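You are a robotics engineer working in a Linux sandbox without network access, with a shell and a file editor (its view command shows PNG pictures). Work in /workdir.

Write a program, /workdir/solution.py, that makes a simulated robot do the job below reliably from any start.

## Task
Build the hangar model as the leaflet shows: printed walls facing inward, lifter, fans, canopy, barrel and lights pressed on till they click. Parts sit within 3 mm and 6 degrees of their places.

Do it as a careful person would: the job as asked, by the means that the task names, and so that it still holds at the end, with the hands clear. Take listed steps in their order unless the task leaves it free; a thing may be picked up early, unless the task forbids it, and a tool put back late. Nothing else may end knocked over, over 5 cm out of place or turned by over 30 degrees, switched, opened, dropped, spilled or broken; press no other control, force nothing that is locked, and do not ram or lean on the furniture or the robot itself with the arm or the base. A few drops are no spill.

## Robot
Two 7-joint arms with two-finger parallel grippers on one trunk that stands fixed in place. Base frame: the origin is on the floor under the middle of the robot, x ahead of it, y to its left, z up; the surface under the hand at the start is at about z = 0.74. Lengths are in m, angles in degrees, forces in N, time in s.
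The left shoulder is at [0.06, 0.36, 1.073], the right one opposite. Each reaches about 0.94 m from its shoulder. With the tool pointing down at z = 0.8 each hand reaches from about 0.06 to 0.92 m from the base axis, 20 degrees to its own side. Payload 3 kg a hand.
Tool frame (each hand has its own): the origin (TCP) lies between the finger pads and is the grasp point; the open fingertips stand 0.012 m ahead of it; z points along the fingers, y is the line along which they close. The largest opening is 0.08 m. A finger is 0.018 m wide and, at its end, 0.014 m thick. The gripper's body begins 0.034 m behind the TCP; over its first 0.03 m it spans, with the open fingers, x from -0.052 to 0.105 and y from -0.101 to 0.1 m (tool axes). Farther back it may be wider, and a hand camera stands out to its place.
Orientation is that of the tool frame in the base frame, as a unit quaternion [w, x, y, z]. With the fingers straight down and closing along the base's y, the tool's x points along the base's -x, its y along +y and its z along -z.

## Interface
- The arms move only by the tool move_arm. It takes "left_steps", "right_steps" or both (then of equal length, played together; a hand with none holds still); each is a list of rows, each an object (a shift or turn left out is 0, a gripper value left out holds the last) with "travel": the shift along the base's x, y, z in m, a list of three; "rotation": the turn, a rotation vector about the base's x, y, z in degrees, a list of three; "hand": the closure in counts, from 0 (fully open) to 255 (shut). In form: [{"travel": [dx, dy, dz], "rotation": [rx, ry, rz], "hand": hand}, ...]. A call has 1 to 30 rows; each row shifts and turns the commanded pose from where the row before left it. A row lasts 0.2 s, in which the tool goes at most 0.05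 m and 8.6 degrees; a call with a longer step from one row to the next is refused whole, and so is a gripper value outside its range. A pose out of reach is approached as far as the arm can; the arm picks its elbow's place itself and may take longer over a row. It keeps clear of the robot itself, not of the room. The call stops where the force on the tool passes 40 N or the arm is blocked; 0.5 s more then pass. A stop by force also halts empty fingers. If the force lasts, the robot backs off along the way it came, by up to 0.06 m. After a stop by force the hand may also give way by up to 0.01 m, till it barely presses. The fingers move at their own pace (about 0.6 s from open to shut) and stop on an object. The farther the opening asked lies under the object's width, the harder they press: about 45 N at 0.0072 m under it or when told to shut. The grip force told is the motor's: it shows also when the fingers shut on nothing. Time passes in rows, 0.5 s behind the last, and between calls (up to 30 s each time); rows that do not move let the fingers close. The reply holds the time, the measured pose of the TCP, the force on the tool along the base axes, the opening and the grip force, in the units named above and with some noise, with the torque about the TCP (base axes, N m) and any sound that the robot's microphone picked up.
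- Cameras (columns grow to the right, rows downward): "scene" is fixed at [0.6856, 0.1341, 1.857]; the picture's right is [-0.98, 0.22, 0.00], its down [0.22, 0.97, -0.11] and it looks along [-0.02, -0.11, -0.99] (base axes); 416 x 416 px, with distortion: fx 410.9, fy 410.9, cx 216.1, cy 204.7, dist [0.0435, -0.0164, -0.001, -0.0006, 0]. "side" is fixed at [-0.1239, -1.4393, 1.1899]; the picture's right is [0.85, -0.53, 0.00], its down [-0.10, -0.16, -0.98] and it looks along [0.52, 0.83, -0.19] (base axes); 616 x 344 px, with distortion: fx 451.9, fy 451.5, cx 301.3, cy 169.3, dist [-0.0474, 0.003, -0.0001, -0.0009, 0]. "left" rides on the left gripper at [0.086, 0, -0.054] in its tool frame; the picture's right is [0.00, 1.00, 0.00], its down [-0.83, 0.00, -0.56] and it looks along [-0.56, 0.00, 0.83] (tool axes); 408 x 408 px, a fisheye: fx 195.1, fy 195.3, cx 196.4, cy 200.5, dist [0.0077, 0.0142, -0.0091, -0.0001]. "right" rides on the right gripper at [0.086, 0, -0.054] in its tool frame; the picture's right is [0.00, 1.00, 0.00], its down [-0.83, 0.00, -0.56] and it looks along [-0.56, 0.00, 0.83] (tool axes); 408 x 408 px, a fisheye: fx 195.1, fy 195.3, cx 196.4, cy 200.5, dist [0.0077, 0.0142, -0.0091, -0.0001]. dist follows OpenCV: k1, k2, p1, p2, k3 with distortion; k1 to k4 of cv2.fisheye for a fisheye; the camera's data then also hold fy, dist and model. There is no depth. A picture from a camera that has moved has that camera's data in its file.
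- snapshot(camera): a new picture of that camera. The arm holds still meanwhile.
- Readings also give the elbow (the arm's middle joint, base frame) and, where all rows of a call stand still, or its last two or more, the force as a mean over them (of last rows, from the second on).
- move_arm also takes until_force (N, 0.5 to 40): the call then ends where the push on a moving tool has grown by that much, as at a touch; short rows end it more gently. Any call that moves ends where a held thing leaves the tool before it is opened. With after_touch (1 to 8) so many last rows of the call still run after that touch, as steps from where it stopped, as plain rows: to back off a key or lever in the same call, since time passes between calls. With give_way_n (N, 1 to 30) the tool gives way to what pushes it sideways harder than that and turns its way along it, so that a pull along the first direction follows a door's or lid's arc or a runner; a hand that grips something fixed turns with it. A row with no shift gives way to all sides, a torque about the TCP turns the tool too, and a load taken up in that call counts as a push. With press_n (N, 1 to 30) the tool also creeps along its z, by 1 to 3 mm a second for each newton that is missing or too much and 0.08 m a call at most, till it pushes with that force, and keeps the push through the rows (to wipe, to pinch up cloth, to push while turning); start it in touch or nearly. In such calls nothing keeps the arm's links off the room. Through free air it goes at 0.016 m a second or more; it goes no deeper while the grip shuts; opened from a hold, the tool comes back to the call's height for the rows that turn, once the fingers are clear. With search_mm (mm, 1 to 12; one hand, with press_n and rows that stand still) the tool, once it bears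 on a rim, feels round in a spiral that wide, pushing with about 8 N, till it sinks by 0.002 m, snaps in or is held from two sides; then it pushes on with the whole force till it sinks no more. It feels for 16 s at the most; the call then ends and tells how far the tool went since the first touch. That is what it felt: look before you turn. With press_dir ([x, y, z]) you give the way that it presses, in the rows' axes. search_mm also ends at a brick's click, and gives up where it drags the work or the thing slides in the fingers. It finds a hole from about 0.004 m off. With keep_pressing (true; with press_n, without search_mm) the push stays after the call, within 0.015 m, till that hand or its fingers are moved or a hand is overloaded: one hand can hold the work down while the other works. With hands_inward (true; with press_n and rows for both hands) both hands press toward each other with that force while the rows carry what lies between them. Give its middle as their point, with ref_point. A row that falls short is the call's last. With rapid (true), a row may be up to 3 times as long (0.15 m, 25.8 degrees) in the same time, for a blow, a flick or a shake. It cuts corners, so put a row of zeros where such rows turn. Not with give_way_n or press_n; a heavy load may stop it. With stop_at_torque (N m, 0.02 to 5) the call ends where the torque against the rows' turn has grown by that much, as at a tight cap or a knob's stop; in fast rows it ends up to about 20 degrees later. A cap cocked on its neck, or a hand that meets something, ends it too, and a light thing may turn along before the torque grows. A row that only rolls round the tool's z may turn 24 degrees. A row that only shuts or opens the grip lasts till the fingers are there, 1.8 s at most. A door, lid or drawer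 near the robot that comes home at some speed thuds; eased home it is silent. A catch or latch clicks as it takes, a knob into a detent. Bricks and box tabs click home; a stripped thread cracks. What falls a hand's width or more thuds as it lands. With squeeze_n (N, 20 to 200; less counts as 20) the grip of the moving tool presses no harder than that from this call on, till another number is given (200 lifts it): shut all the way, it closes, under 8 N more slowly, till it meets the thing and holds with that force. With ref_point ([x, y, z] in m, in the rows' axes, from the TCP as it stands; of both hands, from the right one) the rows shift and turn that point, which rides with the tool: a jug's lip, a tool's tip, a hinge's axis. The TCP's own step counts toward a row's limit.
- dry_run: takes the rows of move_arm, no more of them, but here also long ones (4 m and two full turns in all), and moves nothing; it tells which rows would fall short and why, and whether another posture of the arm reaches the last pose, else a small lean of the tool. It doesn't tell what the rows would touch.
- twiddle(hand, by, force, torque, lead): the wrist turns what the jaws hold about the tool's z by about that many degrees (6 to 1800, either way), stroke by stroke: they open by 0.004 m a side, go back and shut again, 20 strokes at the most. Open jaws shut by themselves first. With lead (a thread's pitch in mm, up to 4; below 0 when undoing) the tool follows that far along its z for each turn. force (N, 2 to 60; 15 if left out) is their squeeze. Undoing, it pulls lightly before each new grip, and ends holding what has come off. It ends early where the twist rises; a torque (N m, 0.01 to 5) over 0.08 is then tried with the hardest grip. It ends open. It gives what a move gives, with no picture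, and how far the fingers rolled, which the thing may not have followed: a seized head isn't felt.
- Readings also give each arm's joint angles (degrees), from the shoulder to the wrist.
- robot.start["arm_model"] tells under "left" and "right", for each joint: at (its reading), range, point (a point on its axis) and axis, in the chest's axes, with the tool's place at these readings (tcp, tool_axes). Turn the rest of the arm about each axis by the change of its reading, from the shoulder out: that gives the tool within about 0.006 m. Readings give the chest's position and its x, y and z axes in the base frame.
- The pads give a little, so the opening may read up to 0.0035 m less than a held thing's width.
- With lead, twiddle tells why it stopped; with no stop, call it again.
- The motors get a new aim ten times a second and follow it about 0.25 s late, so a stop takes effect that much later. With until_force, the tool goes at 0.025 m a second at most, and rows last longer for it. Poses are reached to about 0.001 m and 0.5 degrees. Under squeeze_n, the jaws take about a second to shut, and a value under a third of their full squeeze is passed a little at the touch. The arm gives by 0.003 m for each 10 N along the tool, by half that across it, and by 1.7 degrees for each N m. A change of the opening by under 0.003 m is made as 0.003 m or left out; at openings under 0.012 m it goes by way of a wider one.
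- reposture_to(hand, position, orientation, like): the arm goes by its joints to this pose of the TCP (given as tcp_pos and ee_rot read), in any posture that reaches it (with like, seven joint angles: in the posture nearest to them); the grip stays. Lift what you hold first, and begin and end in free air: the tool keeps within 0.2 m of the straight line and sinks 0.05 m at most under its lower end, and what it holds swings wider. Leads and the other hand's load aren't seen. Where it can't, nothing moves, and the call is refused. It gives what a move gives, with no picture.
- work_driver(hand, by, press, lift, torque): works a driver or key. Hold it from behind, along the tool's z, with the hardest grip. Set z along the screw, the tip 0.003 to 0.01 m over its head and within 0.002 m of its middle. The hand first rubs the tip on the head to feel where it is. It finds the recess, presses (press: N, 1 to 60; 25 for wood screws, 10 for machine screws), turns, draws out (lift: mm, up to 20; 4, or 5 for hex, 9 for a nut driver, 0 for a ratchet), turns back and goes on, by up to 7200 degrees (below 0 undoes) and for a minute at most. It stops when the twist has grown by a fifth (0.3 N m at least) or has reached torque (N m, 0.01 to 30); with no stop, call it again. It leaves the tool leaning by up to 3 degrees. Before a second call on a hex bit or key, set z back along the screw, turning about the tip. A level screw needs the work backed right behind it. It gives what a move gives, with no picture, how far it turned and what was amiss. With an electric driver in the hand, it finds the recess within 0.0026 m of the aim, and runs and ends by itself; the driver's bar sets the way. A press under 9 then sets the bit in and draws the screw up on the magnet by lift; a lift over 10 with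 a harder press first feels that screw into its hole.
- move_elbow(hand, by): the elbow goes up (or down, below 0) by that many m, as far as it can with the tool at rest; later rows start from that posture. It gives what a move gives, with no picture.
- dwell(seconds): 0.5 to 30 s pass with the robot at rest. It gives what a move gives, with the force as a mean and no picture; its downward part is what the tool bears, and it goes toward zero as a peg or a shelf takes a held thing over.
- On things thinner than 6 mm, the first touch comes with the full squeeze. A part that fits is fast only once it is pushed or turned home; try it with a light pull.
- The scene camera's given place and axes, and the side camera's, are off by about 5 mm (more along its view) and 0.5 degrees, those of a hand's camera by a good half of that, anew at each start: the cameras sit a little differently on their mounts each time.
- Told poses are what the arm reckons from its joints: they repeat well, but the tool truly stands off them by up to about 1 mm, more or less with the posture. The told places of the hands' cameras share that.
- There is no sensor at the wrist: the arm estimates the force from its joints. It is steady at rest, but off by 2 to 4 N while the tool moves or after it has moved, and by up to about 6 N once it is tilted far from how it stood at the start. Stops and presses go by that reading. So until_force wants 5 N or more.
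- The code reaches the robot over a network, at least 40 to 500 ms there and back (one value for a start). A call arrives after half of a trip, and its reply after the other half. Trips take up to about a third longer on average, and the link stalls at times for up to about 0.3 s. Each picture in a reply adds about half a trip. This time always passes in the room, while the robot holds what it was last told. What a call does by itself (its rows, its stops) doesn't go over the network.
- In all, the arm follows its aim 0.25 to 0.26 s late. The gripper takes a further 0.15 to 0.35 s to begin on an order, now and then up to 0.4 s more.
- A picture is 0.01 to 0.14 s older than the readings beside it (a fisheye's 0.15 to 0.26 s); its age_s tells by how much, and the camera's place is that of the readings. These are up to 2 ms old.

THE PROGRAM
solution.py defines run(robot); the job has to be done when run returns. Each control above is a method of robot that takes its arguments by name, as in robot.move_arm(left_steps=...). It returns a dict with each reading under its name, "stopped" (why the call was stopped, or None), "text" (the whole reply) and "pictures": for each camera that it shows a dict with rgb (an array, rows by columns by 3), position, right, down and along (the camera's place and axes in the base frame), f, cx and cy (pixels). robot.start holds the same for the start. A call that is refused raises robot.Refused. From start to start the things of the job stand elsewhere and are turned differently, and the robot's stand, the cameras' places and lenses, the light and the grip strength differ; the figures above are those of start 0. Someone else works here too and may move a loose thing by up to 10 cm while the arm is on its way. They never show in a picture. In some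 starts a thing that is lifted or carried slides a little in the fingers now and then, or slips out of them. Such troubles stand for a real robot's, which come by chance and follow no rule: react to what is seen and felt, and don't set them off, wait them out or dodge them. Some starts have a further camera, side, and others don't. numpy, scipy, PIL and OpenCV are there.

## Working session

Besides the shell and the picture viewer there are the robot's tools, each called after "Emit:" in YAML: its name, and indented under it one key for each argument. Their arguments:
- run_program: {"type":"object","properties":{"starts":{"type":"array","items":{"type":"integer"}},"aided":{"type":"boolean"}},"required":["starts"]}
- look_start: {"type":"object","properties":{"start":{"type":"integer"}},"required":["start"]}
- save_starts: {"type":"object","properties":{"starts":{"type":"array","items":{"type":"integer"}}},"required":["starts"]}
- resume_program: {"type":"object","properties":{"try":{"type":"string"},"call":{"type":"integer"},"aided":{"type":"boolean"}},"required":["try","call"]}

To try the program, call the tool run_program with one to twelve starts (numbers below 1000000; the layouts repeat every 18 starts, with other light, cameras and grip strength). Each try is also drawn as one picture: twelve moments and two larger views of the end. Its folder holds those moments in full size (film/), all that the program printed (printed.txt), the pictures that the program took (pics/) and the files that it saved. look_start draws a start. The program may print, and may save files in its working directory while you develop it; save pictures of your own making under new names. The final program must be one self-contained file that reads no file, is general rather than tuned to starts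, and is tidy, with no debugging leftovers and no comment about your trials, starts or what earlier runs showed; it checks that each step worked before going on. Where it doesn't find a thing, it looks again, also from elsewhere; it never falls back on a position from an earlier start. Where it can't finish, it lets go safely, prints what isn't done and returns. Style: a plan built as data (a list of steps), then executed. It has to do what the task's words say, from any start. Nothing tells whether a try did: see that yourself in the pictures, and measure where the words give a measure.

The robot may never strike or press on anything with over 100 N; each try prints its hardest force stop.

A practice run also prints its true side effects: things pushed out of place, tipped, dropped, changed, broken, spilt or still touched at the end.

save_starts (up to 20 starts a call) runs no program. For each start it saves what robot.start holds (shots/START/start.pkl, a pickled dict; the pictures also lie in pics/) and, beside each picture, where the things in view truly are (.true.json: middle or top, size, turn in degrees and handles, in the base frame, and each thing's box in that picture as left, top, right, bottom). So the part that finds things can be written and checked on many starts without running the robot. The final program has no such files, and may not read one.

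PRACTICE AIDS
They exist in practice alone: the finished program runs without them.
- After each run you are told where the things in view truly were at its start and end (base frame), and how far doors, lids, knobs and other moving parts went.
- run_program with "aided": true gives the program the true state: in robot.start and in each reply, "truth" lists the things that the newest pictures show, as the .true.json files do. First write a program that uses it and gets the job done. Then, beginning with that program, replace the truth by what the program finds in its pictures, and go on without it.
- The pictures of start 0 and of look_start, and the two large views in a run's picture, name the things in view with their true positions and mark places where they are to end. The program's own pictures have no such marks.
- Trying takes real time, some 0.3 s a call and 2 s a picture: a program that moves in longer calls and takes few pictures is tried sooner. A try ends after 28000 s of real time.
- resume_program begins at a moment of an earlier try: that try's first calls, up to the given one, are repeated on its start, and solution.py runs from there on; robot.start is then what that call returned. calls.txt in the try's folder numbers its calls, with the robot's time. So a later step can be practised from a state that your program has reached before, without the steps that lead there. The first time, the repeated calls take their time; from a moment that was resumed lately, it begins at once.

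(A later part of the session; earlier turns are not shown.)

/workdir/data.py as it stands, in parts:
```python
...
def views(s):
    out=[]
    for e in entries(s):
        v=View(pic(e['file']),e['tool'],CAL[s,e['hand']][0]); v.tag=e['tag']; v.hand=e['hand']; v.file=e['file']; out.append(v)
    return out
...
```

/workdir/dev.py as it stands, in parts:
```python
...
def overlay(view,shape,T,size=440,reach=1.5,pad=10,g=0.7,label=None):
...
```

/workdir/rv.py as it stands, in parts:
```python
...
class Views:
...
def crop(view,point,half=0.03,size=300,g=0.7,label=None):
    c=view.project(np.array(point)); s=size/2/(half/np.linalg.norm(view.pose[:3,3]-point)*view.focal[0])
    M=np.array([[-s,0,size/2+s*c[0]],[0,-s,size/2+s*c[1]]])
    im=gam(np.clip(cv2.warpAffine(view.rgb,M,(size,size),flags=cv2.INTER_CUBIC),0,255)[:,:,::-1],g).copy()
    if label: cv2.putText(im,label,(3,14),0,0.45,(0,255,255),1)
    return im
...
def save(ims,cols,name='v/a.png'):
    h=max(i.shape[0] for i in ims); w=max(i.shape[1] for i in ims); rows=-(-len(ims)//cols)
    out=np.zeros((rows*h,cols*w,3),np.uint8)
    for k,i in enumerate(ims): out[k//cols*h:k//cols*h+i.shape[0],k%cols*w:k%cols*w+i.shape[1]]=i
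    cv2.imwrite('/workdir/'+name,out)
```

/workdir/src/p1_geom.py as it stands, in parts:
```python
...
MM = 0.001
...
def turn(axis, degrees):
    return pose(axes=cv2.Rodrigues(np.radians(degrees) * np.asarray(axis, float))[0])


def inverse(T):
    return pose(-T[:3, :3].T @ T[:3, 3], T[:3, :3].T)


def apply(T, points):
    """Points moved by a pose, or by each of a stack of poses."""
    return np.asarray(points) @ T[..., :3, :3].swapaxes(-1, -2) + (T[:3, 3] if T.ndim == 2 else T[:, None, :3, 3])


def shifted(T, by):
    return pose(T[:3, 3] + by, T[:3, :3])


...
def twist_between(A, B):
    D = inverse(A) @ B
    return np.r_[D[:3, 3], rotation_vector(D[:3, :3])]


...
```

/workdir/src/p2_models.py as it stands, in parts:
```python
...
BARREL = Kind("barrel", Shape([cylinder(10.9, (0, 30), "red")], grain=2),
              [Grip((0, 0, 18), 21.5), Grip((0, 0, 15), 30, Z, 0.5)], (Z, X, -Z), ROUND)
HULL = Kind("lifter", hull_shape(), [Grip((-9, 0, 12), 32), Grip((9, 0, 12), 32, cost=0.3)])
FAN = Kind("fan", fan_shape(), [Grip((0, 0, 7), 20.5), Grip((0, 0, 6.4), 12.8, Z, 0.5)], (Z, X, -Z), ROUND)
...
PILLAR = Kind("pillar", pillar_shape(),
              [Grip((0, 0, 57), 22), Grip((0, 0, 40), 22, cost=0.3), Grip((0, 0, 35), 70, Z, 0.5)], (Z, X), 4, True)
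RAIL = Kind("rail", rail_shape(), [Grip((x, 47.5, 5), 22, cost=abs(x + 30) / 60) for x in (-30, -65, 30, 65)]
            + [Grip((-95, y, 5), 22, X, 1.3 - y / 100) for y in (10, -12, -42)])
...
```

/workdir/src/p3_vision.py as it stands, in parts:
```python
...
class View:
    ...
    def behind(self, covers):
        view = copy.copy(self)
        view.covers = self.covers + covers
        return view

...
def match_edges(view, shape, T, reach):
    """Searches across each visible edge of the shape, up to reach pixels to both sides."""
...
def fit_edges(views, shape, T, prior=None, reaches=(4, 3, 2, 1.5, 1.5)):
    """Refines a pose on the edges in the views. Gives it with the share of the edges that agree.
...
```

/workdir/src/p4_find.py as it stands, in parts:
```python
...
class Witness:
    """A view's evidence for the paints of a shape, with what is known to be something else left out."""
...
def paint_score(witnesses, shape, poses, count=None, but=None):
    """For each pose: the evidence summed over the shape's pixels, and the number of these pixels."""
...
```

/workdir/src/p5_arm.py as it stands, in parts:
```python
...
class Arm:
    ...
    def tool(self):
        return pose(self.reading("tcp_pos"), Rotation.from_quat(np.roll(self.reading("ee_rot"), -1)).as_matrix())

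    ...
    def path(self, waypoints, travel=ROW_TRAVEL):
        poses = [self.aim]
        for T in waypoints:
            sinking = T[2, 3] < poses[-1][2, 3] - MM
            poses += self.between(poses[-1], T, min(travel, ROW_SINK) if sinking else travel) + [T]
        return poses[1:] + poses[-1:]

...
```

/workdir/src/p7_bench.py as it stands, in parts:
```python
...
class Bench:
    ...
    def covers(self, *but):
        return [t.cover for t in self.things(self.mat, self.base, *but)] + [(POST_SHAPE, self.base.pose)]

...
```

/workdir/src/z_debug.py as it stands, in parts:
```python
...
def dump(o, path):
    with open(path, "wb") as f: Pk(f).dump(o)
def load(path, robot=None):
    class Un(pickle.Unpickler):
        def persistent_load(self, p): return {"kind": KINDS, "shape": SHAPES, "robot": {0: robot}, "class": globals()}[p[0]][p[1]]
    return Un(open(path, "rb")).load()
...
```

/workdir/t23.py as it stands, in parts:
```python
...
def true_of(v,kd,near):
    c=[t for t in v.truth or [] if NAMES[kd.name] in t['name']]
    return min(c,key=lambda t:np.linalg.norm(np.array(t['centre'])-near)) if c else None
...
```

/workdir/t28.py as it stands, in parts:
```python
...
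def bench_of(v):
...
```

```bash
cd /workdir; cat lg.sh; grep -n "STEP" runs/018_start19/log.txt; ./lg.sh 018_start19 138 200 170
```

```text
#!/bin/sh
# lg.sh run from to : compact log
d=$(ls -d /workdir/runs/$1* | head -1)
awk -v a=${2:-0} -v b=${3:-99999} '{n=substr($1,2)+0; if(substr($1,1,1)=="#") c=n; if(c>=a&&c<=b) print}' $d/log.txt | grep -v -e ' look v' -e 'fit fitted' -e 'fit sighting' -e ' shows ' | sed -E 's/stopped in row ([0-9]+) \((left|right) hand\): /STOP\1 /; s/the force on the tool changed.*/force/; s/ +/ /g; s/press_dir=\[0, 0, -1\]//; s/until_force/uf/; s/ move / /; s/it sank and bears.*/sank/' | cut -c1-${4:-170}
100:#73 STEP 0 barrel(-50, 20, 0) clock 186
163:#107 STEP 1 lifter(27.5, -24, 0) clock 265
271:#167 STEP 2 fan(10, 17, 5) clock 400
#138 . r 12 [-70.24 161.31 0. ] -> [ 368.2 -130.3 840. ] F [1.8, -0.1, -1.6] op79.9 
#140 . r 9 [ 81.88 -60.61 0. ] -> [ 450. -190.4 840.3] F [-2.2, -1.3, -1.3] op79.9 
#141 follow lifter(377.7 -224.4 740.4 y-179.7 t0.2) [v45 v46 v47]
#141 = True 0.7s
#141 plan lifter(377.9 -224.3 739.9 y-179.6 t0.0) (639.1 -117.6 766.4 y-90.0 t0.1) next_transfer
#143 = T1.9 right(368.9 -224.4 760.4 y-179.6 t0.0) c0.3 op48 > right(639.1 -126.5 786.9 y-90.0 t0.1) c1.1 op48 True 0.0s
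#143 pick lifter(377.9 -224.3 739.9 y-179.6 t0.0) right(368.9 -224.4 760.4 y-179.6 t0.0) c0.3 op48
#144 . r 4 [0. 0. 0.] hand=102 -> [ 450. -190.4 840.3] F [-2.3, -1.4, -1.3] op48.0 
#145 . r 11 [-81.38 -33.96 -39.56] -> [ 368.8 -224.2 800.1] F [0.7, 0.6, -1.2] op48.0 
#146 fit resting_pose lifter (378.5 -224.5 740.0 y-179.7 t0.0) [-0.56 0.18 0.10 | -0.00 0.01 -0.15] 0.62
#146 = True 0.1s
#147 . r 17 [ 0.68 -0.33 -36.6 ] uf=11 -> [ 370.3 -224.8 764. ] F [-0.9, -1.3, -1.2] op48.0 
#148 . r 4 [-0.82 0.27 -3.5 ] -> [ 369.2 -224.2 760.5] F [0.0, -1.4, -2.3] op48.0 
#149 fit resting_pose lifter (377.8 -224.4 740.7 y-179.8 t0.0) [0.67 -0.07 0.68 | 0.00 0.03 -0.06] 0.60
#149 = True 0.1s
#150 . r 4 [0. 0. 0.] hand=255 -> [ 369.2 -224.2 760.5] F [-0.1, -1.5, -2.1] op31.2 
#151 . r 6 [ 0. 0. 25.] -> [ 368.7 -224.9 785.2] F [-0.4, 0.8, -1.4] op31.2 
#151 fit lifter(27.5, -24, 0) right(639.1 -126.5 786.9 y-90.0 t0.1) c1.1 op48
#152 . r 20 [270.36 98.31 50.02] -> [ 639. -126. 836.] F [-0.2, -1.1, -2.2] op31.2 
#153 . r 4 [ 0. 0. -19.1] uf=12 -> [ 639. -126.1 816.5] F [-0.9, 0.1, -1.3] op31.2 
#154 load v50 [-0.02 -0.10 -0.30 | 0.02 0.83 -0.01] True
#154 fit sight_base base (663.1 -89.6 766.2 y-90.0 t0.2) [-0.42 -0.02 -0.13 | 0.13 0.20 -0.04] 0.75
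#155 . r 9 [ 0. 0.39 -14.01] uf=11 -> [ 639.1 -125.8 802.8] F [-2.1, -0.3, -0.1] op31.2 
#156 load v51 [0.05 0.09 -0.11 | 0.04 0.15 0.01] True
#156 fit sight_base base (662.9 -89.8 766.1 y-90.0 t0.1) [0.18 -0.18 -0.11 | -0.05 -0.10 0.02] 0.74
#156 slide_in right (638.9 -117.3 766.1 y-90.0 t0.1) 0.008 True
#157 . r 7 [-0.17 -0.24 -6.56] uf=11 -> [ 639. -125.9 796. ] F [-0.5, 1.5, -1.2] op31.2 
#158 . r 18 [ 0. 0. -17.76] uf=8 -> [ 639. -125.4 791.5] F [0.1, 1.0, -1.6] op31.2 STOP10 force
#159 . r 6 [0. 0. 0.] press_n=14  give_way_n=2 -> [ 638.9 -125.5 791. ] F [-1.2, 0.1, 12.5] op31.2 
#160 . r 6 [0. 0. 0.] press_n=3  give_way_n=2 -> [ 639. -125.5 791.1] F [-0.8, 1.5, 3.4] op31.2 
#161 . r 6 [0. 0. 0.] press_n=21  give_way_n=2 -> [ 638.9 -125.9 788.6] F [0.0, 0.5, 16.5] op31.2 
#162 . r 6 [0. 0. 0.] press_n=3  give_way_n=2 -> [ 639. -125.8 788.6] F [0.9, 0.8, 2.5] op31.2 
#163 . r 6 [0. 0. 0.] press_n=28  give_way_n=2 -> [ 639.1 -125.7 786.5] F [-1.6, -0.1, 0.0] op31.2 snap STOP3 the force on the tool passed its limit at 53 N (the readings
#164 . r 6 [0. 0. 0.] press_n=3  give_way_n=2 -> [ 639.1 -125.7 786.4] F [-0.6, 1.1, 2.6] op31.2 
#164 = True 0.0s
#164 let_go right 0.048
#165 . r 4 [0. 0. 0.] hand=102 -> [ 639.1 -125.7 786.5] F [-0.8, 0.5, -1.5] op48.2 
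#166 . r 7 [ 0. 0. 48.] -> [ 639.2 -125.9 833. ] F [-0.2, -0.2, -1.1] op48.2 
#167 fit sight_base base (663.2 -90.0 766.2 y-90.0 t0.1) [0.15 0.26 0.13 | 0.02 0.02 -0.03] 0.72
#167 STEP 2 fan(10, 17, 5) clock 400
#167 free_hands
#168 . r 4 [ 0. 0. 10.59] -> [ 639.2 -125.8 843.7] F [-1.7, 0.6, -1.1] op48.2 
#169 . r 22 [-249. -214.3 157.91] -> [ 390.2 -341. 1001.6] F [-0.4, 0.0, -0.8] op48.2 
#170 . r repo 0 0.0 hand=right position=[0.3901, -0.33999999999999997, 1.0029] orientation=[0, 0, 1, 0] like=[2.9365009955979247, -34.60391478117858, 0.5734312505039925, 
#170 study fan(706.6 -502.0 740.0 y5.1 t0.0)
#171 . r 4 [0. 0. 0.] hand=0 -> [ 390.3 -339.6 1003. ] F [-0.2, -1.7, -1.6] op79.9 
#172 . r 30 [ 330.71 -242.84 -199. ] -> [ 721.2 -582.3 803.6] F [-1.7, -0.1, -1.5] op79.9 ELBOW[0.3369, -0.4312, 1.231] 
#173 . r 1 [0. 0. 0.] -> [ 721.2 -582.4 803.9] F [-1.8, -0.1, -1.5] op79.9 ELBOW[0.3369, -0.4312, 1.231] 
#175 . r 11 [ 33.14 153.83 0. ] -> [ 753.9 -428.5 804. ] F [-0.5, 1.6, -0.8] op79.9 
#177 . r 9 [ 31.55 -87.47 0. ] -> [ 785.2 -516.1 804.2] F [-0.9, -1.3, -0.3] op79.9 
#178 follow fan(706.6 -502.0 740.0 y5.1 t0.0) [v53 v54 v55]
#178 = True 0.5s
#178 plan fan(706.3 -501.6 740.3 y55.0 t0.0) (680.2 -100.0 771.2 y-90.0 t0.1) next_transfer
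#180 = T5.9 right(705.9 -505.9 759.1 y-95.0 t20.0) c2.7 op36 > right(676.0 -101.1 790.0 y-165.1 t20.1) c1.5 op36 True 1.9s
#180 pick fan(706.3 -501.6 740.3 y55.0 t0.0) right(705.9 -505.9 759.1 y-95.0 t20.0) c2.7 op36
#181 . r 4 [0. 0. 0.] hand=138 -> [ 785.2 -516.1 804.1] F [-1.0, -1.3, -0.5] op37.2 
#182 . r 21 [-79.6 10.59 -4.85] -> [ 706.6 -505.6 799.1] F [-0.4, 0.0, -2.9] op37.2 ELBOW[0.3031, -0.5089, 1.233] 
#183 fit resting_pose fan (706.6 -501.5 740.3 y79.5 t0.1) [0.11 -0.31 -0.00 | -0.00 -0.04 -5.52] 0.65
#183 = True 0.1s
#184 . r 17 [ -0.38 -0.22 -37.05] uf=11 -> [ 705.6 -505.7 761.3] F [-1.0, 1.2, -0.7] op37.2 ELBOW[0.3149, -0.51, 1.2119] 
#185 . r 4 [ 0.62 -0.12 -2.25] -> [ 706.3 -506.2 759.3] F [-0.2, -0.3, -3.0] op37.2 ELBOW[0.3161, -0.5111, 1.21] 
#186 fit resting_pose fan (706.5 -502.0 740.7 y80.6 t0.1) [-0.45 0.10 0.43 | -0.01 -0.04 -4.42] 0.58
#186 = True 0.1s
#187 . r 4 [0. 0. 0.] hand=255 -> [ 706.3 -506.2 759.3] F [-0.1, -0.4, -3.0] op19.9 ELBOW[0.3161, -0.5111, 1.21] 
#188 . r 6 [ 0. 0. 25.] -> [ 706.2 -506.1 784.3] F [1.2, 0.9, -4.2] op19.9 ELBOW[0.308, -0.5081, 1.225] 
#188 fit fan(10, 17, 5) right(676.0 -101.1 790.0 y-165.1 t20.1) c1.5 op36
#189 . r 19 [-30.04 405.16 58.95] -> [676.4 -99.9 843.3] F [-0.8, -0.7, -2.8] op19.9 
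#190 . r 5 [ 0. 0. -23.89] uf=12 -> [676.4 -99.8 819.4] F [-1.4, 2.4, -1.8] op19.9 
#191 load v58 [0.01 0.01 0.02 | 0.00 0.10 -0.00] True
#191 fit sight_base base (663.0 -89.5 766.7 y-90.0 t0.1) [-0.44 -0.15 0.47 | -0.11 0.06 0.01] 0.66
#192 . r 9 [ -0.1 0.42 -13.59] uf=11 -> [ 676.3 -100.1 806. ] F [-2.5, 1.8, -1.5] op19.9 
#193 load v59 [0.04 0.00 0.02 | -0.00 -8.52 0.00] True
#193 fit sight_base base (663.1 -89.6 766.4 y-90.0 t0.1) [0.03 0.09 -0.26 | -0.00 0.01 0.01] 0.65
#193 slide_in right (680.1 -99.6 771.4 y15.0 t0.1) 0.008 True
#194 . r 7 [ 2.38 0.16 -5.67] uf=11 -> [678.6 -99.9 800.1] F [-1.2, 1.3, -2.1] op19.9 
#195 . r 18 [ 0. 0. -17.77] uf=8 -> [679.1 -99.7 799.2] F [-1.5, 0.9, -2.8] op19.9 STOP6 force
#196 load v60 [-0.01 -0.00 -0.05 | -0.00 -0.08 0.00] True
#196 = False 0.6s
#197 . r 6 [ 0. 0. 16.77] -> [678.5 -99.9 816.2] F [-0.8, 2.7, -2.4] op19.9 
#198 load v61 [0.02 -0.01 0.06 | -0.00 -0.06 0.00] True
#198 fit sight_base base (662.8 -89.5 766.6 y-90.0 t0.1) [-0.02 -0.26 0.13 | -0.00 -0.02 0.00] 0.66
#199 . r 9 [-2.59 -0.19 -9.93] uf=11 -> [ 675.7 -100.2 805.5] F [-1.4, 1.5, -1.2] op19.9 
#200 load v62 [0.02 -0.00 0.06 | 0.00 -0.06 -0.00] True
#200 fit sight_base base (662.6 -90.0 766.5 y-89.9 t0.1) [0.43 -0.29 -0.12 | -0.04 -0.04 0.07] 0.57
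#200 slide_in right (679.6 -100.0 771.4 y15.1 t0.1) 0.008 True
```

```bash
cd /workdir && cat t22.py; cat t23.py | head -40; grep -n "load v" runs/018_start19/log.txt | sed -n 5,40p | cut -c1-80; sed -n 125,221p src/p3_vision.py
```

```text
exec(open('rv.py').read())
import sys
def inhand(v):
    kd,g=v.held
    cov=[(k.shape,T) for k,T,b in v.things if k not in (BASE,MAT,LEAFLET)]
    spread=np.array([0.3 * MM, 0.2 * MM, 0.5 * MM, 0.002, 0.02, 0.002])
    T,s=fit_edges([v.behind(cov)],kd.shape,v.tool@g,lambda T: twist_between(v.tool, T @ inverse(g)) / spread)
    B=[T for k,T,b in v.things if k is BASE][0]
    vb=v.behind(cov+[(kd.shape,T)])
    B,sb=fit_edges([vb],BASE.shape,B,level_at(PLATE_Z,1*MM,.002))
    return T,s,B,sb,v.behind(cov),vb
if __name__=='__main__':
    ims=[]
    for a in sys.argv[1:]:
        r,c=a.split(':'); V=Views(r); k=[i for i in range(len(V)) if V.raw[i]['call']==int(c)][0]; v=V[k]
        T,s,B,sb,vp,vb=inhand(v)
        print(a,P(inverse(B)@T),s,sb,P(v.tool))
        ims+=[crop(v,apply(T,v.held[0].shape.centre),v.held[0].shape.radius*1.1,480),overlay(vp,v.held[0].shape,T,480,label=a),overlay(vb,BASE.shape,B,480)]
    save(ims,3)
exec(open('t22.py').read().split("if __name__")[0])
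NAMES={'lifter':'lifter hull','canopy':'canopy','fan':'fan','barrel':'barrel','pillar':'pillar','rail':'rail','light':'light','window wall':'window','door wall':'door wall','pipe wall':'pipe wall'}
def true_of(v,kd,near):
    c=[t for t in v.truth or [] if NAMES[kd.name] in t['name']]
    return min(c,key=lambda t:np.linalg.norm(np.array(t['centre'])-near)) if c else None
if __name__=='__main__':
  for r in sys.argv[1:]:
    V=Views(r); res={}
    for k in range(len(V)):
        if V.raw[k]['tag']!='sight': continue
        v=V[k]; kd=v.held[0]
        T,s,B,sb,_,_=inhand(v)
        c=apply(T,kd.shape.centre); t=true_of(v,kd,c); tb=[t for t in v.truth if 'base' in t['name']]
        if not t or not tb: continue
        c0=apply(v.tool@v.held[1],kd.shape.centre)
        eb=(B[:3,3]-tb[0]['centre'])*(1,1,0)+Z*(B[2,3]-.766)
        R=v.tool[:3,:3]
        res.setdefault(kd.name,[]).append(np.r_[(c-t['centre'])@R/MM,eb@R/MM,s])
    print(r)
    for k,a in res.items(): a=np.array(a); print('  %-8s'%k,len(a),'part',np.mean(a,0)[:3].round(1),'base',np.mean(a,0)[3:6].round(1),'diff',np.mean(a[:,:2]-a[:,3:5],0).round(1),'sh %.2f'%a[:,6].mean())
254:#156   load v51 [0.05 0.09 -0.11 | 0.04 0.15 0.01] True
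310:#191   load v58 [0.01 0.01 0.02 | 0.00 0.10 -0.00] True
314:#193   load v59 [0.04 0.00 0.02 | -0.00 -8.52 0.00] True
320:#196     load v60 [-0.01 -0.00 -0.05 | -0.00 -0.08 0.00] True
324:#198   load v61 [0.02 -0.01 0.06 | -0.00 -0.06 0.00] True
328:#200   load v62 [0.02 -0.00 0.06 | 0.00 -0.06 -0.00] True
334:#203     load v63 [-0.01 -0.00 -0.06 | 0.00 -0.08 -0.00] True
338:#205   load v64 [0.02 0.02 0.03 | -0.00 -0.08 0.00] True
342:#207   load v65 [0.02 -0.00 0.03 | 0.00 -0.11 -0.00] True
348:#210     load v66 [-0.01 -0.00 -0.03 | 0.00 -0.05 -0.00] True
352:#212   load v67 [0.02 0.02 0.04 | -0.00 -0.03 0.00] True
356:#214   load v68 [0.01 0.00 0.00 | 0.00 -0.08 -0.00] True
367:#222     load v69 [-0.01 -0.00 -0.04 | 0.00 -0.05 -0.00] True
371:#224   load v70 [0.02 0.03 0.04 | -0.00 -0.07 0.00] True
375:#226   load v71 [0.00 0.03 -0.01 | -0.00 -0.09 -0.00] True
384:#232     load v72 [-0.01 -0.00 -0.05 | 0.00 -0.07 -0.00] True
388:#234   load v73 [0.02 0.04 0.03 | -0.00 -0.07 0.00] True
392:#236   load v74 [0.00 0.02 -0.01 | -0.00 -0.04 0.00] True
399:#240     load v75 [-0.00 0.00 -0.01 | -0.00 -0.01 0.00] True
403:#242   load v76 [0.00 0.02 0.00 | -0.00 -0.04 0.00] True
407:#244   load v77 [0.01 0.02 0.03 | -0.00 -0.01 0.00] True
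415:#249     load v78 [-0.00 -0.00 -0.01 | 0.00 -0.02 -0.00] True
419:#251   load v79 [0.01 0.02 0.02 | -0.00 -0.04 0.00] True
423:#253   load v80 [0.01 0.03 0.03 | -0.00 -0.03 0.00] True
429:#256     load v81 [-0.00 -0.00 -0.02 | 0.00 -0.03 -0.00] True
    """Edge points of a shape, each with the edge found for it in a picture."""
    pixels: np.ndarray
    normals: np.ndarray
    slopes: np.ndarray
    offsets: np.ndarray
    weights: np.ndarray
    lengths: np.ndarray
    index: np.ndarray


def match_edges(view, shape, T, reach):
    """Searches across each visible edge of the shape, up to reach pixels to both sides."""
    to_camera = inverse(view.pose) @ T
    eye = inverse(to_camera)[:3, 3]
    sight = unit(eye - shape.edge)
    a, b = (sight * shape.face_a).sum(1), (sight * shape.face_b).sum(1)
    index = np.flatnonzero((a * b < 0) | (shape.sharp & (np.minimum(a, b) > 0.15)))
    index = index[view.framed(view.pixels(apply(to_camera, shape.edge[index])))]
    index = index[~shape.hides(eye, shape.edge[index], -0.05 * MM)]
    index = index[view.uncovered(apply(T, shape.edge[index]))]
    if len(index) < 4:
        return None
    points = shape.edge[index]
    pixels = view.pixels(apply(to_camera, points))
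    rates = (view.pixels(apply(to_camera, points[:, None] + 1e-5 * np.eye(3))) - pixels[:, None]) / 1e-5
    run = np.einsum("nk,nkj->nj", shape.step[index], rates)
    tangents = unit(run)
    normals = np.c_[tangents[:, 1], -tangents[:, 0]]
    slope = np.einsum("nkj,nj->nk", rates, normals)

    count = int(np.ceil(2 * reach)) + 1
    steps = np.arange(-count - 4, count + 5) / 2
    line = pixels[:, None] + steps[:, None] * normals[:, None]
    colours = sum(sample(view.rgb, line + k * tangents[:, None], cv2.INTER_CUBIC) for k in (-1, 0, 1)) / 3
    level = np.abs(colours).mean(1, keepdims=True) + 1
    colours = colours ** 2 / (2 * level)  # In linear light a blurred edge is steepest at its true place.
    rise = colours[:, 6:-2] - colours[:, 2:-6]
    ridge = 2 * colours[:, 4:-4] - colours[:, 8:] - colours[:, :-8]
    tint = shape.tint[index]
    strength = np.einsum("nsc,nc->ns", np.where(shape.stroke[index, None, None], ridge, rise), tint)
    hue = rise - unit(colours[:, 4:-4]) * (rise * unit(colours[:, 4:-4])).sum(2, keepdims=True)
    plain = np.sqrt((rise ** 2).sum(2) + HUE_WEIGHT * (hue ** 2).sum(2))
    strength = np.where(tint.any(1)[:, None], strength, plain)

    before, here, after = strength[:, :-2], strength[:, 1:-1], strength[:, 2:]
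    places = steps[5:-5] + 0.25 * (after - before) / np.maximum(2 * here - before - after, 1e-6)
    faint = 4 + 0.045 * np.linalg.norm(level, axis=2)
    merit = np.where((here >= before) & (here > after) & (here > 3), here ** 2 / (here ** 2 + faint ** 2), 0)
    best = (merit * np.exp(-0.5 * (steps[5:-5] / reach) ** 2)).argmax(1)
    rows = np.arange(len(index))
    found = merit[rows, best]
    return Matches(pixels, normals, np.c_[slope, np.cross(points, slope)], np.where(found > 0, places[rows, best], 0),
                   found, np.minimum(np.linalg.norm(run, axis=1), 4.0), index)


HUE_WEIGHT = 4.0


def fit_edges(views, shape, T, prior=None, reaches=(4, 3, 2, 1.5, 1.5)):
    """Refines a pose on the edges in the views. Gives it with the share of the edges that agree.

    A prior maps a pose to residuals, in standard deviations."""
    share = 0.0
    for reach in reaches:
        found = [m for m in (match_edges(view, shape, T, reach) for view in views) if m]
        if not found:
            return T, 0.0
        slopes, offsets, weights, lengths = (np.concatenate([getattr(m, name) for m in found])
                                             for name in ("slopes", "offsets", "weights", "lengths"))
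        stiffness, pull = np.diag([1 / 0.01 ** 2] * 3 + [1 / 0.2 ** 2] * 3), np.zeros(6)
        if prior:
            now = prior(T)
            rates = np.array([prior(nudged(T, 1e-5 * e)) - now for e in np.eye(6)]).T / 1e-5
            stiffness, pull = stiffness + rates.T @ rates, -rates.T @ now
        twist = np.zeros(6)
        for width in (reach, reach / 2, reach / 3, reach / 3):
            w = weights * lengths / (1 + ((offsets - slopes @ twist) / width) ** 2) ** 2
            twist = np.linalg.solve(stiffness + slopes.T @ (slopes * w[:, None]), pull + slopes.T @ (w * offsets))
        T = nudged(T, twist)
        share = (lengths * weights * np.exp(-0.5 * ((offsets - slopes @ twist) / 0.7) ** 2)).sum() / lengths.sum()
    return T, share


def print_score(views, shape, T):
    """The length of the shape's print that the views bear out, less a share of what they ought to show."""
    found = filter(None, (match_edges(view, shape, T, 1.5) for view in views))
    return sum((m.lengths * (m.weights * np.exp(-0.5 * m.offsets ** 2) - 0.3))[shape.tint[m.index].any(1)].sum()
               for m in found)


def crosswise_share(view, shape, T):
    """The share of the edges across the picture that agree, which are those that a slide in the fingers moves."""
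    m = match_edges(view, shape, T, 1.5)
    if not m:
        return 0.0
    lengths = m.lengths * (0.1 + m.normals[:, 1] ** 2)
    return (lengths * m.weights * np.exp(-m.offsets ** 2)).sum() / (lengths.sum() + 10)
```

```bash
cd /workdir && grep -n "load v" runs/018_start24/log.txt | awk '{ if (($9>3||$9<-3)||($6>1||$6<-1)) print }' | cut -c1-90; cat > t34.py <<'EOF'
exec(open('rv.py').read())
V=Views('018_start19')
ims=[]
for k in (58,59):
    v=V[k]; T=v.tool@V.raw[58]['held'][1]; T2=v.tool@V.raw[60]['held'][1]
    ims+=[crop(v,apply(T,FAN.shape.centre),0.018,400,g=0.5,label=str(k)),overlay(v,FAN.shape,T,400),overlay(v,FAN.shape,T2,400)]
save(ims,3)
EOF
python3 t34.py
```

```text
109:#65   load v24 [2.05 -0.12 -2.60 | 0.00 0.55 -0.00] True
349:#196   load v54 [-0.04 -0.01 -0.24 | 0.00 -15.80 -0.00] True
532:#301   load v85 [-0.08 -0.00 -0.44 | -0.00 -15.69 0.00] True
707:#398   load v116 [-0.05 -0.01 -0.23 | 0.00 -15.58 -0.00] True
1082:#598   load v171 [0.08 -0.04 1.15 | 0.15 -0.28 -0.02] True
```

View /workdir/v/a.png

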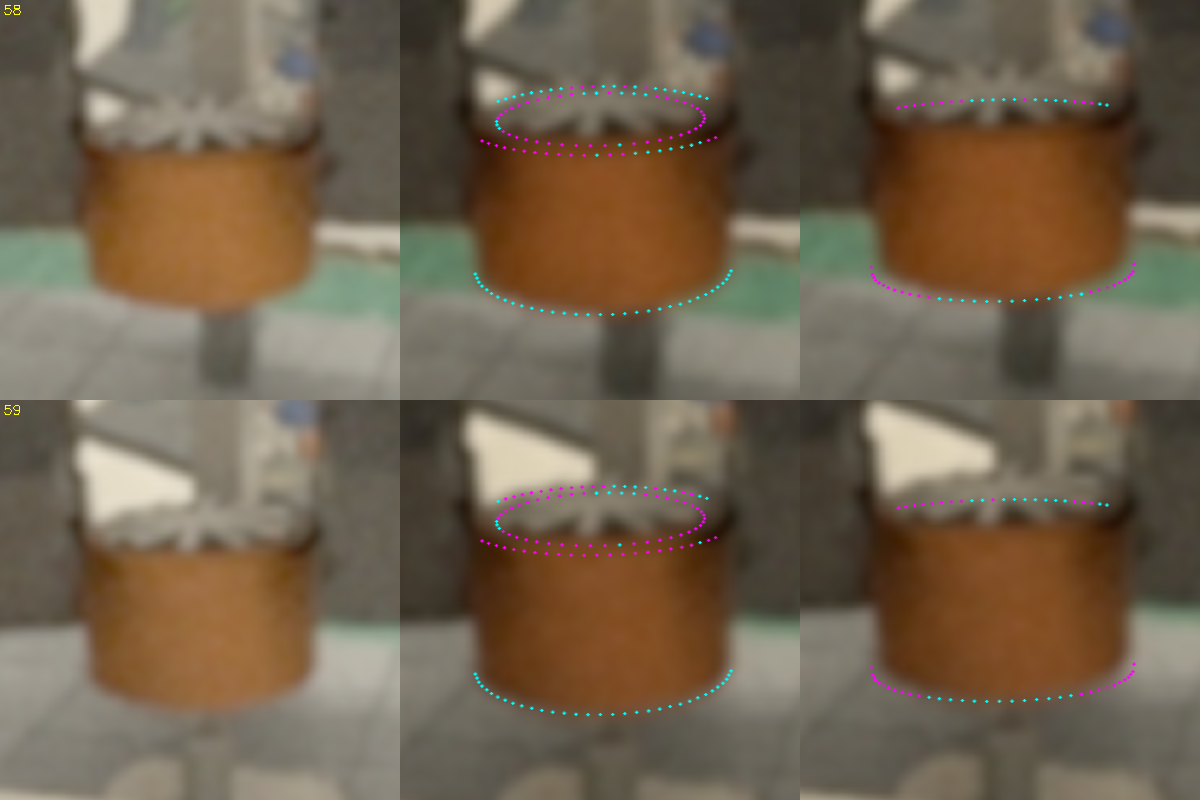

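```bash
cd /workdir; cat > t38.py <<'EOF'
# real in-hand changes from truth
exec(open('t28.py').read().split("if __name__=='__main__':\n for")[0])
class R: pass
for pat in sys.argv[1:]:
  for d in sorted(glob.glob('runs/'+pat)):
    if not os.path.exists(d+'/views.pkl'): continue
    raw=load(d+'/views.pkl'); g0=None; out=[]
    for k,r in enumerate(raw):
        if not r['held']: g0=None; continue
        kd,g=r['held']; v=R(); v.truth=r['truth']
        if g0 is None: g0=g; last=np.zeros(4); first=True
        T=r['tool']@g0; c=apply(T,kd.shape.centre); t=true_of(v,kd,c)
        if not t: continue
        tilt=np.degrees(np.arccos(np.clip(T[2,2],-1,1)))
        dt=t['tilt']-tilt if abs(t['tilt']-tilt)<abs(180-t['tilt']-tilt) else 180-t['tilt']-tilt
        e=np.r_[(t['centre']-c)/MM,dt]
        if np.linalg.norm(e[:3])>30: continue
        if (np.abs(e-last)>([1.6,1.6,1.6,3] if first else [.7,.7,.7,2.5])).any() and not (first and kd in (HULL,RAIL) and abs(e[2])<2 and abs(e[3])<3): out.append('%d %s %s%s %s'%(k,kd.name[:4],r['tag'][:5],'*'*first,(e-last).round(1).tolist()))
        last=e; first=False
    print(d[5:],' | '.join(out))
EOF
python3 t38.py '015*' '018*' '013*' 2>&1 | cut -c1-900
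```

```text
015_start18 42 lift slide [-0.4, 0.9, 1.0, 0.4] | 49 fan sight* [0.5, -0.7, -0.1, -3.3] | 52 fan slide [-0.5, 0.0, 0.3, 5.8] | 53 fan slide [-0.3, -0.2, 0.4, -4.0] | 62 fan slide [-1.4, -1.0, 2.4, 1.0] | 71 cano slide [0.3, -0.9, -0.1, 0.0] | 72 cano slide [-0.8, 0.4, -0.1, -1.0] | 90 pill slide [-0.7, 0.3, 0.1, -0.4] | 113 pill sight [-0.0, 0.8, 0.1, -0.6] | 122 wind sight [-0.9, 0.2, -0.4, 0.1] | 123 wind slide [0.9, -0.4, 0.1, 0.2] | 132 pipe slide [0.8, 0.6, 0.2, 0.1] | 140 door sight [-0.3, -0.8, 0.4, -0.2] | 168 ligh slide [-0.9, 0.3, 4.3, 8.1]
015_start20 49 barr sight [-1.0, -0.5, 0.3, -0.1] | 84 lift set_d [0.1, -0.9, -0.1, -1.9] | 101 fan sight* [-0.2, -0.1, 1.7, 0.8] | 103 fan slide [0.7, -0.2, -0.8, -0.5] | 112 fan slide [-0.9, -0.7, 0.4, -1.2]
015_start21 63 lift slide [-0.5, 0.5, 0.7, -1.3] | 72 lift slide [0.4, -0.4, -0.8, 0.0] | 88 fan slide [0.1, -1.0, 0.6, 0.8] | 96 fan sight [-0.6, -0.4, 0.7, 0.0] | 111 cano sight [0.1, -0.4, -0.8, 0.0] | 137 pill slide [0.1, 0.8, 0.2, -0.1] | 145 pill sight [0.7, 0.2, -0.3, 0.0]
015_start22 37 barr sight [-0.1, -0.3, 1.0, 0.3] | 63 fan set_d* [-0.5, 0.4, 0.5, -4.7] | 71 fan slide [-0.4, 0.3, 0.8, 1.0]
015_start28 48 barr sight* [-0.6, 1.9, -0.3, -0.2] | 59 lift slide [-0.7, -0.4, 0.8, -0.7] | 67 fan sight [1.0, -0.3, -0.7, -0.0] | 76 fan sight [0.6, 0.9, -0.5, 0.3] | 77 fan slide [-0.6, 0.1, 0.8, -3.0] | 78 fan slide [-0.7, -0.2, -0.3, -10.8] | 131 pill sight* [0.1, 1.7, 1.1, 0.7] | 141 pill sight [-0.1, 0.7, 0.5, 0.0] | 169 door slide [0.8, -0.0, 0.2, 0.0] | 171 door slide [-0.6, 0.9, -0.1, 0.3] | 172 door slide [0.7, -0.3, 0.0, 0.3] | 173 door sight [-0.7, -0.2, 0.4, 0.0] | 178 door slide [-0.6, 0.8, -0.1, 0.2] | 179 door sight [0.4, -0.8, -0.0, -0.1] | 182 door slide [0.9, -6.2, 2.9, 14.5] | 183 door slide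 [-0.9, -3.2, 1.6, 8.0] | 184 door slide [0.6, -1.2, 2.8, 4.7] | 186 door set_d [-0.8, -1.9, -8.4, -55.1] | 187 door slide [-0.1, -1.1, -0.2, -0.6] | 195 door sight* [-0.7, 0.1, 3.4, 0.9] | 196 door sight [-0.0, -1.0, -0.5, -0.0] | 197 door slide [-0.5, 0.8, 0.9, -0.1] | 206 rail 
015_start31 30 barr sight* [-0.1, 0.4, 1.6, -0.3] | 59 fan slide [0.1, -0.8, 0.6, 0.0] | 69 cano slide [-0.3, -0.7, 0.0, 0.0] | 70 cano slide [0.9, 0.4, 0.2, -2.0] | 113 pill sight* [1.6, -0.2, -0.1, 0.6] | 114 pill sight [0.2, 0.8, 0.2, -0.4] | 115 pill slide [-0.8, -0.4, -0.5, -0.0]
018_start19 60 fan slide [0.2, -0.4, 0.8, 0.9] | 61 fan sight [-0.4, 0.2, -1.0, 0.1] | 62 fan sight [0.1, -0.2, 0.9, -1.4] | 64 fan sight [-0.3, -0.9, -0.2, 0.0] | 65 fan sight [0.2, 0.0, 0.9, 0.0] | 66 fan slide [0.7, 0.6, -0.6, 0.0] | 68 fan sight [-0.9, -0.3, -0.2, -0.3] | 70 fan sight [-0.3, 0.5, -0.7, 0.0] | 71 fan sight [0.1, -0.7, 0.3, 0.0] | 72 fan slide [0.2, 0.7, -0.1, -0.1] | 74 fan sight [-0.3, -0.1, 0.7, -0.6] | 79 fan sight [-0.1, 0.3, 1.1, 0.0]
018_start24 24 barr set_d* [-1.0, -1.6, -1.6, -1.1] | 31 barr sight [0.0, -0.3, -0.9, 0.0] | 39 lift sight [0.7, -0.8, -0.0, 0.0] | 58 fan sight [0.9, 0.2, 0.0, 0.0] | 59 fan slide [-0.8, -0.2, 0.3, -0.9] | 62 fan slide [0.5, -0.4, 0.7, 0.1] | 72 fan sight [-0.3, 0.2, -0.8, -0.0] | 74 fan slide [-0.2, -0.1, 0.9, 0.1] | 88 fan sight [-0.1, 0.0, -0.9, 0.0] | 97 fan sight [0.0, -1.0, 0.1, 0.0] | 101 fan sight [0.9, -0.3, 0.1, 0.1] | 103 fan sight [-0.3, 0.3, -0.8, 0.0] | 104 fan sight [0.4, -0.9, 0.4, 0.0] | 105 fan slide [0.2, 1.0, 0.4, -0.7] | 122 fan sight [-0.7, 0.1, -0.7, -0.1] | 125 fan sight [-1.0, 0.4, -0.2, -0.1] | 127 fan slide [-0.1, 0.8, -0.9, 0.1] | 130 fan slide [0.9, 0.4, 0.5, 0.1] | 134 fan sight [-0.1, -0.3, -0.9, -0.1] | 135 fan sight [0.1, -0.2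, 0.8, 0.0] | 138 fan sight [0.4, 0.7, -0.2, -0.0] | 140 fan set_d [0.3, 0.7, -0.6, -0.1] | 188 pill sight [-0.1, 0.5, 0.7, -0.4] 
018_start26 52 lift slide [0.6, -0.8, 0.2, 1.2] | 61 fan sight [0.8, 0.6, -0.1, 0.0]
018_start29 79 cano slide [-0.2, -0.2, 0.8, 0.7] | 105 pill sight [0.8, -0.2, -0.4, 0.0] | 136 wind sight [-0.7, -0.0, 0.4, -0.0] | 144 pipe sight [-0.3, 0.5, -0.8, -0.0] | 168 ligh sight [0.6, 0.1, -1.0, 0.0]
013_start10 43 barr sight [0.3, 0.7, -0.2, 0.4] | 44 barr sight [-0.7, -0.8, 3.2, 4.0] | 45 barr sight [0.3, 0.3, 1.5, -3.1] | 46 barr set_d [-0.7, 0.2, 1.8, -0.5]
013_start11 30 barr sight* [-0.6, 1.8, 0.8, -0.1] | 31 barr sight [0.8, 0.1, -0.5, 0.7] | 39 lift sight [-0.1, -0.4, 0.9, -0.3] | 63 cano sight [-0.4, -0.8, 0.0, -0.9]
013_start13 31 barr sight [-0.1, 0.8, 0.4, 0.8]
013_start14 24 barr set_d* [0.1, 0.1, 2.1, -0.1] | 54 fan set_d* [2.1, 0.4, -0.0, 3.7] | 60 fan set_d* [0.8, 0.5, 0.2, -4.3] | 75 cano sight [-0.6, 0.6, 0.7, 0.0] | 76 cano sight [0.1, 0.2, -0.8, -0.0] | 78 cano set_d [0.0, 0.3, -1.2, 0.1]
013_start17 38 lift sight* [0.4, -1.6, -1.7, 4.0] | 39 lift sight [0.5, 0.9, -0.0, -5.6] | 70 cano sight [0.7, -0.4, 0.3, 0.6]
013_start3 38 barr sight [0.4, -0.3, 2.4, 2.8] | 39 barr sight [-0.6, -0.7, 1.1, -3.0] | 40 barr set_d [-1.8, 2.2, 3.6, 13.2] | 49 barr sight [0.2, 0.5, 0.9, 1.4] | 50 barr sight [0.2, -0.8, -0.2, -0.1] | 51 barr set_d [-2.2, 1.9, -0.1, 5.5] | 68 barr sight [-0.8, 0.1, 3.1, -0.1] | 69 barr sight [0.9, -0.3, 1.5, 0.1] | 70 barr set_d [-1.2, 1.6, 0.3, -1.0] | 79 barr sight [0.6, -0.3, 3.5, 1.1] | 80 barr sight [-0.6, -0.3, 2.3, 2.1] | 81 barr set_d [-1.6, 2.0, 0.7, -3.9] | 100 barr sight* [2.0, 0.1, 0.4, -0.4] | 101 barr sight [-0.8, 0.6, 0.2, 0.0] | 102 barr sight [-1.1, -0.6, 4.0, 31.0] | 103 barr set_d [-0.1, 0.6, -0.7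, -0.0]
013_start4 37 barr sight [-0.7, 0.1, 0.1, 0.2] | 45 lift sight [-1.0, 1.1, -0.4, 0.0] | 48 lift set_d [0.1, -0.9, -0.1, -0.1] | 59 lift set_d [0.2, -1.0, 0.8, -1.1] | 69 lift sight [0.8, -0.6, 0.6, -0.5] | 89 lift sight [0.8, -0.3, -0.3, 0.2] | 90 lift sight [-0.8, 0.0, 0.6, -1.1] | 108 fan sight [0.4, 0.7, 1.0, -0.6] | 109 fan set_d [-1.0, -0.5, -0.9, 0.1] | 124 fan set_d* [0.1, 0.0, -0.9, -4.9]
013_start5 43 barr sight [1.0, 0.4, -0.4, -0.4] | 51 lift sight [0.0, 0.4, -0.7, 0.8] | 52 lift sight [-0.6, 0.2, 1.3, -2.1] | 71 fan sight [-0.1, -0.6, -0.8, 0.0] | 88 fan set_d [-0.3, -0.4, 1.8, 0.2] | 97 fan set_d [-0.0, -0.0, 2.8, 0.3] | 105 fan sight [-0.9, 0.1, 0.0, 0.0] | 106 fan set_d [0.5, -0.8, 0.2, 1.0]
013_start8 32 barr sight [0.4, 0.3, 2.1, -0.1] | 33 barr sight [-0.6, -0.2, 3.0, -0.0] | 34 barr set_d [-0.7, 0.3, 1.0, -0.3] | 88 barr sight [0.3, -0.6, -0.8, 0.2] | 89 barr set_d [-1.1, -0.4, -0.1, -0.9] | 97 barr sight [-0.4, 0.2, 0.8, 0.5] | 98 barr sight [0.9, 0.8, 1.2, 0.1] | 99 barr sight [-0.3, 0.4, 3.4, -0.6] | 100 barr set_d [-1.4, -0.9, 2.5, -0.8]
```

```bash
cd /workdir && cat > t39.py <<'EOF'
# in-hand hypotheses features
exec(open('t28.py').read().split("if __name__=='__main__':\n for")[0])
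R=[]
for pat in sys.argv[2:]:
  for d in sorted(glob.glob('runs/'+pat)):
    if not os.path.exists(d+'/views.pkl'): continue
    V=Views(os.path.basename(d)); g=None
    for k in range(len(V)):
        if not V.raw[k]['held']: g=None; continue
        if g is None: g=V.raw[k]['held'][1]; n=0
        n+=1
        v=V[k]; kd=v.held[0]; shape=kd.shape
        T0=v.tool@g; t=true_of(v,kd,apply(T0,shape.centre))
        if not t: continue
        e0=np.linalg.norm(t['centre']-apply(T0,shape.centre))
        if n>(2 if kd in (PILLAR,BARREL,HULL) else 4) and e0<2.5*MM or e0>.03: continue
        b=bench_of(v); view=v.behind(b.covers()); W=[Witness(v,[])]; C=[]
        for slide,swing,slack in [(0,0,.3)]+[(sl,sw,.8) for sl in range(-6,13,3) for sw in (-16,-8,0,8,16)]:
            tool = shifted(view.tool, -Z * slide * MM) @ turn(Y, swing)
            spread = np.array([0.3 * MM * slack, 0.2 * MM, 0.5 * MM * slack, 0.002, 0.02 * slack, 0.002])
            T, share = fit_edges([view], shape, tool @ g, lambda S: twist_between(tool, S @ inverse(g)) / spread,(4,3,2,1.5))
            m=match_edges(view,shape,T,1.5); f=[0,0,0,0]
            if m:
                ok=m.weights*np.exp(-m.offsets**2); cw=m.lengths*m.normals[:,1]**2; f=[(m.lengths*ok).sum(),m.lengths.sum(),(cw*ok).sum(),cw.sum()]
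            tilt=np.degrees(np.arccos(np.clip(T[2,2],-1,1))); dt=min(abs(t['tilt']-tilt),abs(180-t['tilt']-tilt))
            C.append([slide,swing,np.linalg.norm(t['centre']-apply(T,shape.centre))/MM,dt,share,*f,*paint_score(W,shape,T[None],300)[:,0]])
        R.append((d[5:],k,kd.name,v.tag,np.array(C)))
    pickle.dump(R,open(sys.argv[1],'wb'))
EOF
export OMP_NUM_THREADS=1; (timeout 570 python3 t39.py v/ih1.pkl '018*' '015_start2[028]' > /tmp/a.txt 2>&1 & timeout 570 python3 t39.py v/ih2.pkl 015_start18 015_start31 015_start21 013_start3 013_start14 013_start17 013_start5 013_start4 > /tmp/b.txt 2>&1; wait); cat /tmp/a.txt /tmp/b.txt | tail -5
cat > t40.py <<'EOF'
import pickle,numpy as np
R=pickle.load(open('v/ih1.pkl','rb'))+pickle.load(open('v/ih2.pkl','rb'))
print(len(R))
def ev(name,score,margin,show=False):
    bad=[];good=[];miss=[]
    for r in R:
        C=r[4]; s=score(C)-np.r_[0,margin(C[1:])]; k=s.argmax(); e=C[:,2]+C[:,3]*.25
        d='%s/%d %s %d,%d e%.1f>%.1f'%(r[0][2:3]+r[0].split('start')[1],r[1],r[2][:4],C[k,0],C[k,1],e[0],e[k])
        if e[k]>e[0]+1: bad.append(d)
        elif e[k]<e[0]-1: good.append(d)
        if e[k]>3 and e[k]<=e[0]+1: miss.append(d)
    print(name,'worse',len(bad),'better',len(good),'missed',len(miss))
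    if show: print('  W',*bad,sep=' | '); print('  M',*miss,sep=' | ')
old=lambda C:(C[:,4]+(C[:,7]+.1*C[:,5])/(C[:,8]+.1*C[:,6]+10))/2
def new(a,p=0):
    def f(C):
        t=C[:,8]+a*C[:,6]
        return (C[:,7]+a*C[:,5])/(np.maximum(t,t[0])+10)+p*C[:,9]/(C[0,10]+10)
    return f
if __name__=='__main__':
  ev('old',old,lambda C:0.12+0*C[:,0])
  for a in (.2,.5):
    for p in (0,.5,1):
        for m in (.08,.15): ev((a,p,m),new(a,p),lambda C:m+0.05*(C[:,1]!=0))
EOF
python3 t40.py
```

```text
377
old worse 45 better 21 missed 16
(0.2, 0, 0.08) worse 11 better 23 missed 13
(0.2, 0, 0.15) worse 3 better 23 missed 13
(0.2, 0.5, 0.08) worse 20 better 23 missed 12
(0.2, 0.5, 0.15) worse 5 better 21 missed 12
(0.2, 1, 0.08) worse 28 better 22 missed 11
(0.2, 1, 0.15) worse 13 better 21 missed 12
(0.5, 0, 0.08) worse 11 better 24 missed 13
(0.5, 0, 0.15) worse 4 better 21 missed 15
(0.5, 0.5, 0.08) worse 16 better 23 missed 12
(0.5, 0.5, 0.15) worse 4 better 21 missed 12
(0.5, 1, 0.08) worse 27 better 23 missed 11
(0.5, 1, 0.15) worse 11 better 21 missed 12
```

```bash
cd /workdir && cat > t41.py <<'EOF'
from t40 import *
ev('a',new(.2),lambda C:.15+0.05*(C[:,1]!=0),True)
for a in (.2,.35):
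  for m0 in (.05,.1,.15):
    for ms in (0,.01,.02):
      for mw in (.008,.015): ev((a,m0,ms,mw),new(a),lambda C:m0+ms*abs(C[:,0])+mw*abs(C[:,1]))
EOF
python3 t41.py | awk 'NR<=3 || $(NF-4)<=2'
```

```text
377
a worse 3 better 23 missed 13
  W | 520/42 barr 3,0 e0.5>3.1 | 528/170 door 3,-16 e1.0>11.2 | 314/85 cano 0,-8 e1.2>4.2
(0.2, 0.1, 0.02, 0.015) worse 2 better 13 missed 15
(0.2, 0.15, 0, 0.015) worse 2 better 15 missed 13
(0.2, 0.15, 0.01, 0.008) worse 1 better 16 missed 14
(0.2, 0.15, 0.01, 0.015) worse 0 better 13 missed 16
(0.2, 0.15, 0.02, 0.008) worse 1 better 15 missed 15
(0.2, 0.15, 0.02, 0.015) worse 0 better 12 missed 17
(0.35, 0.1, 0.01, 0.015) worse 2 better 14 missed 13
(0.35, 0.1, 0.02, 0.015) worse 1 better 12 missed 16
(0.35, 0.15, 0, 0.015) worse 2 better 14 missed 14
(0.35, 0.15, 0.01, 0.008) worse 1 better 14 missed 15
(0.35, 0.15, 0.01, 0.015) worse 0 better 12 missed 17
(0.35, 0.15, 0.02, 0.008) worse 1 better 13 missed 16
(0.35, 0.15, 0.02, 0.015) worse 0 better 12 missed 17
```

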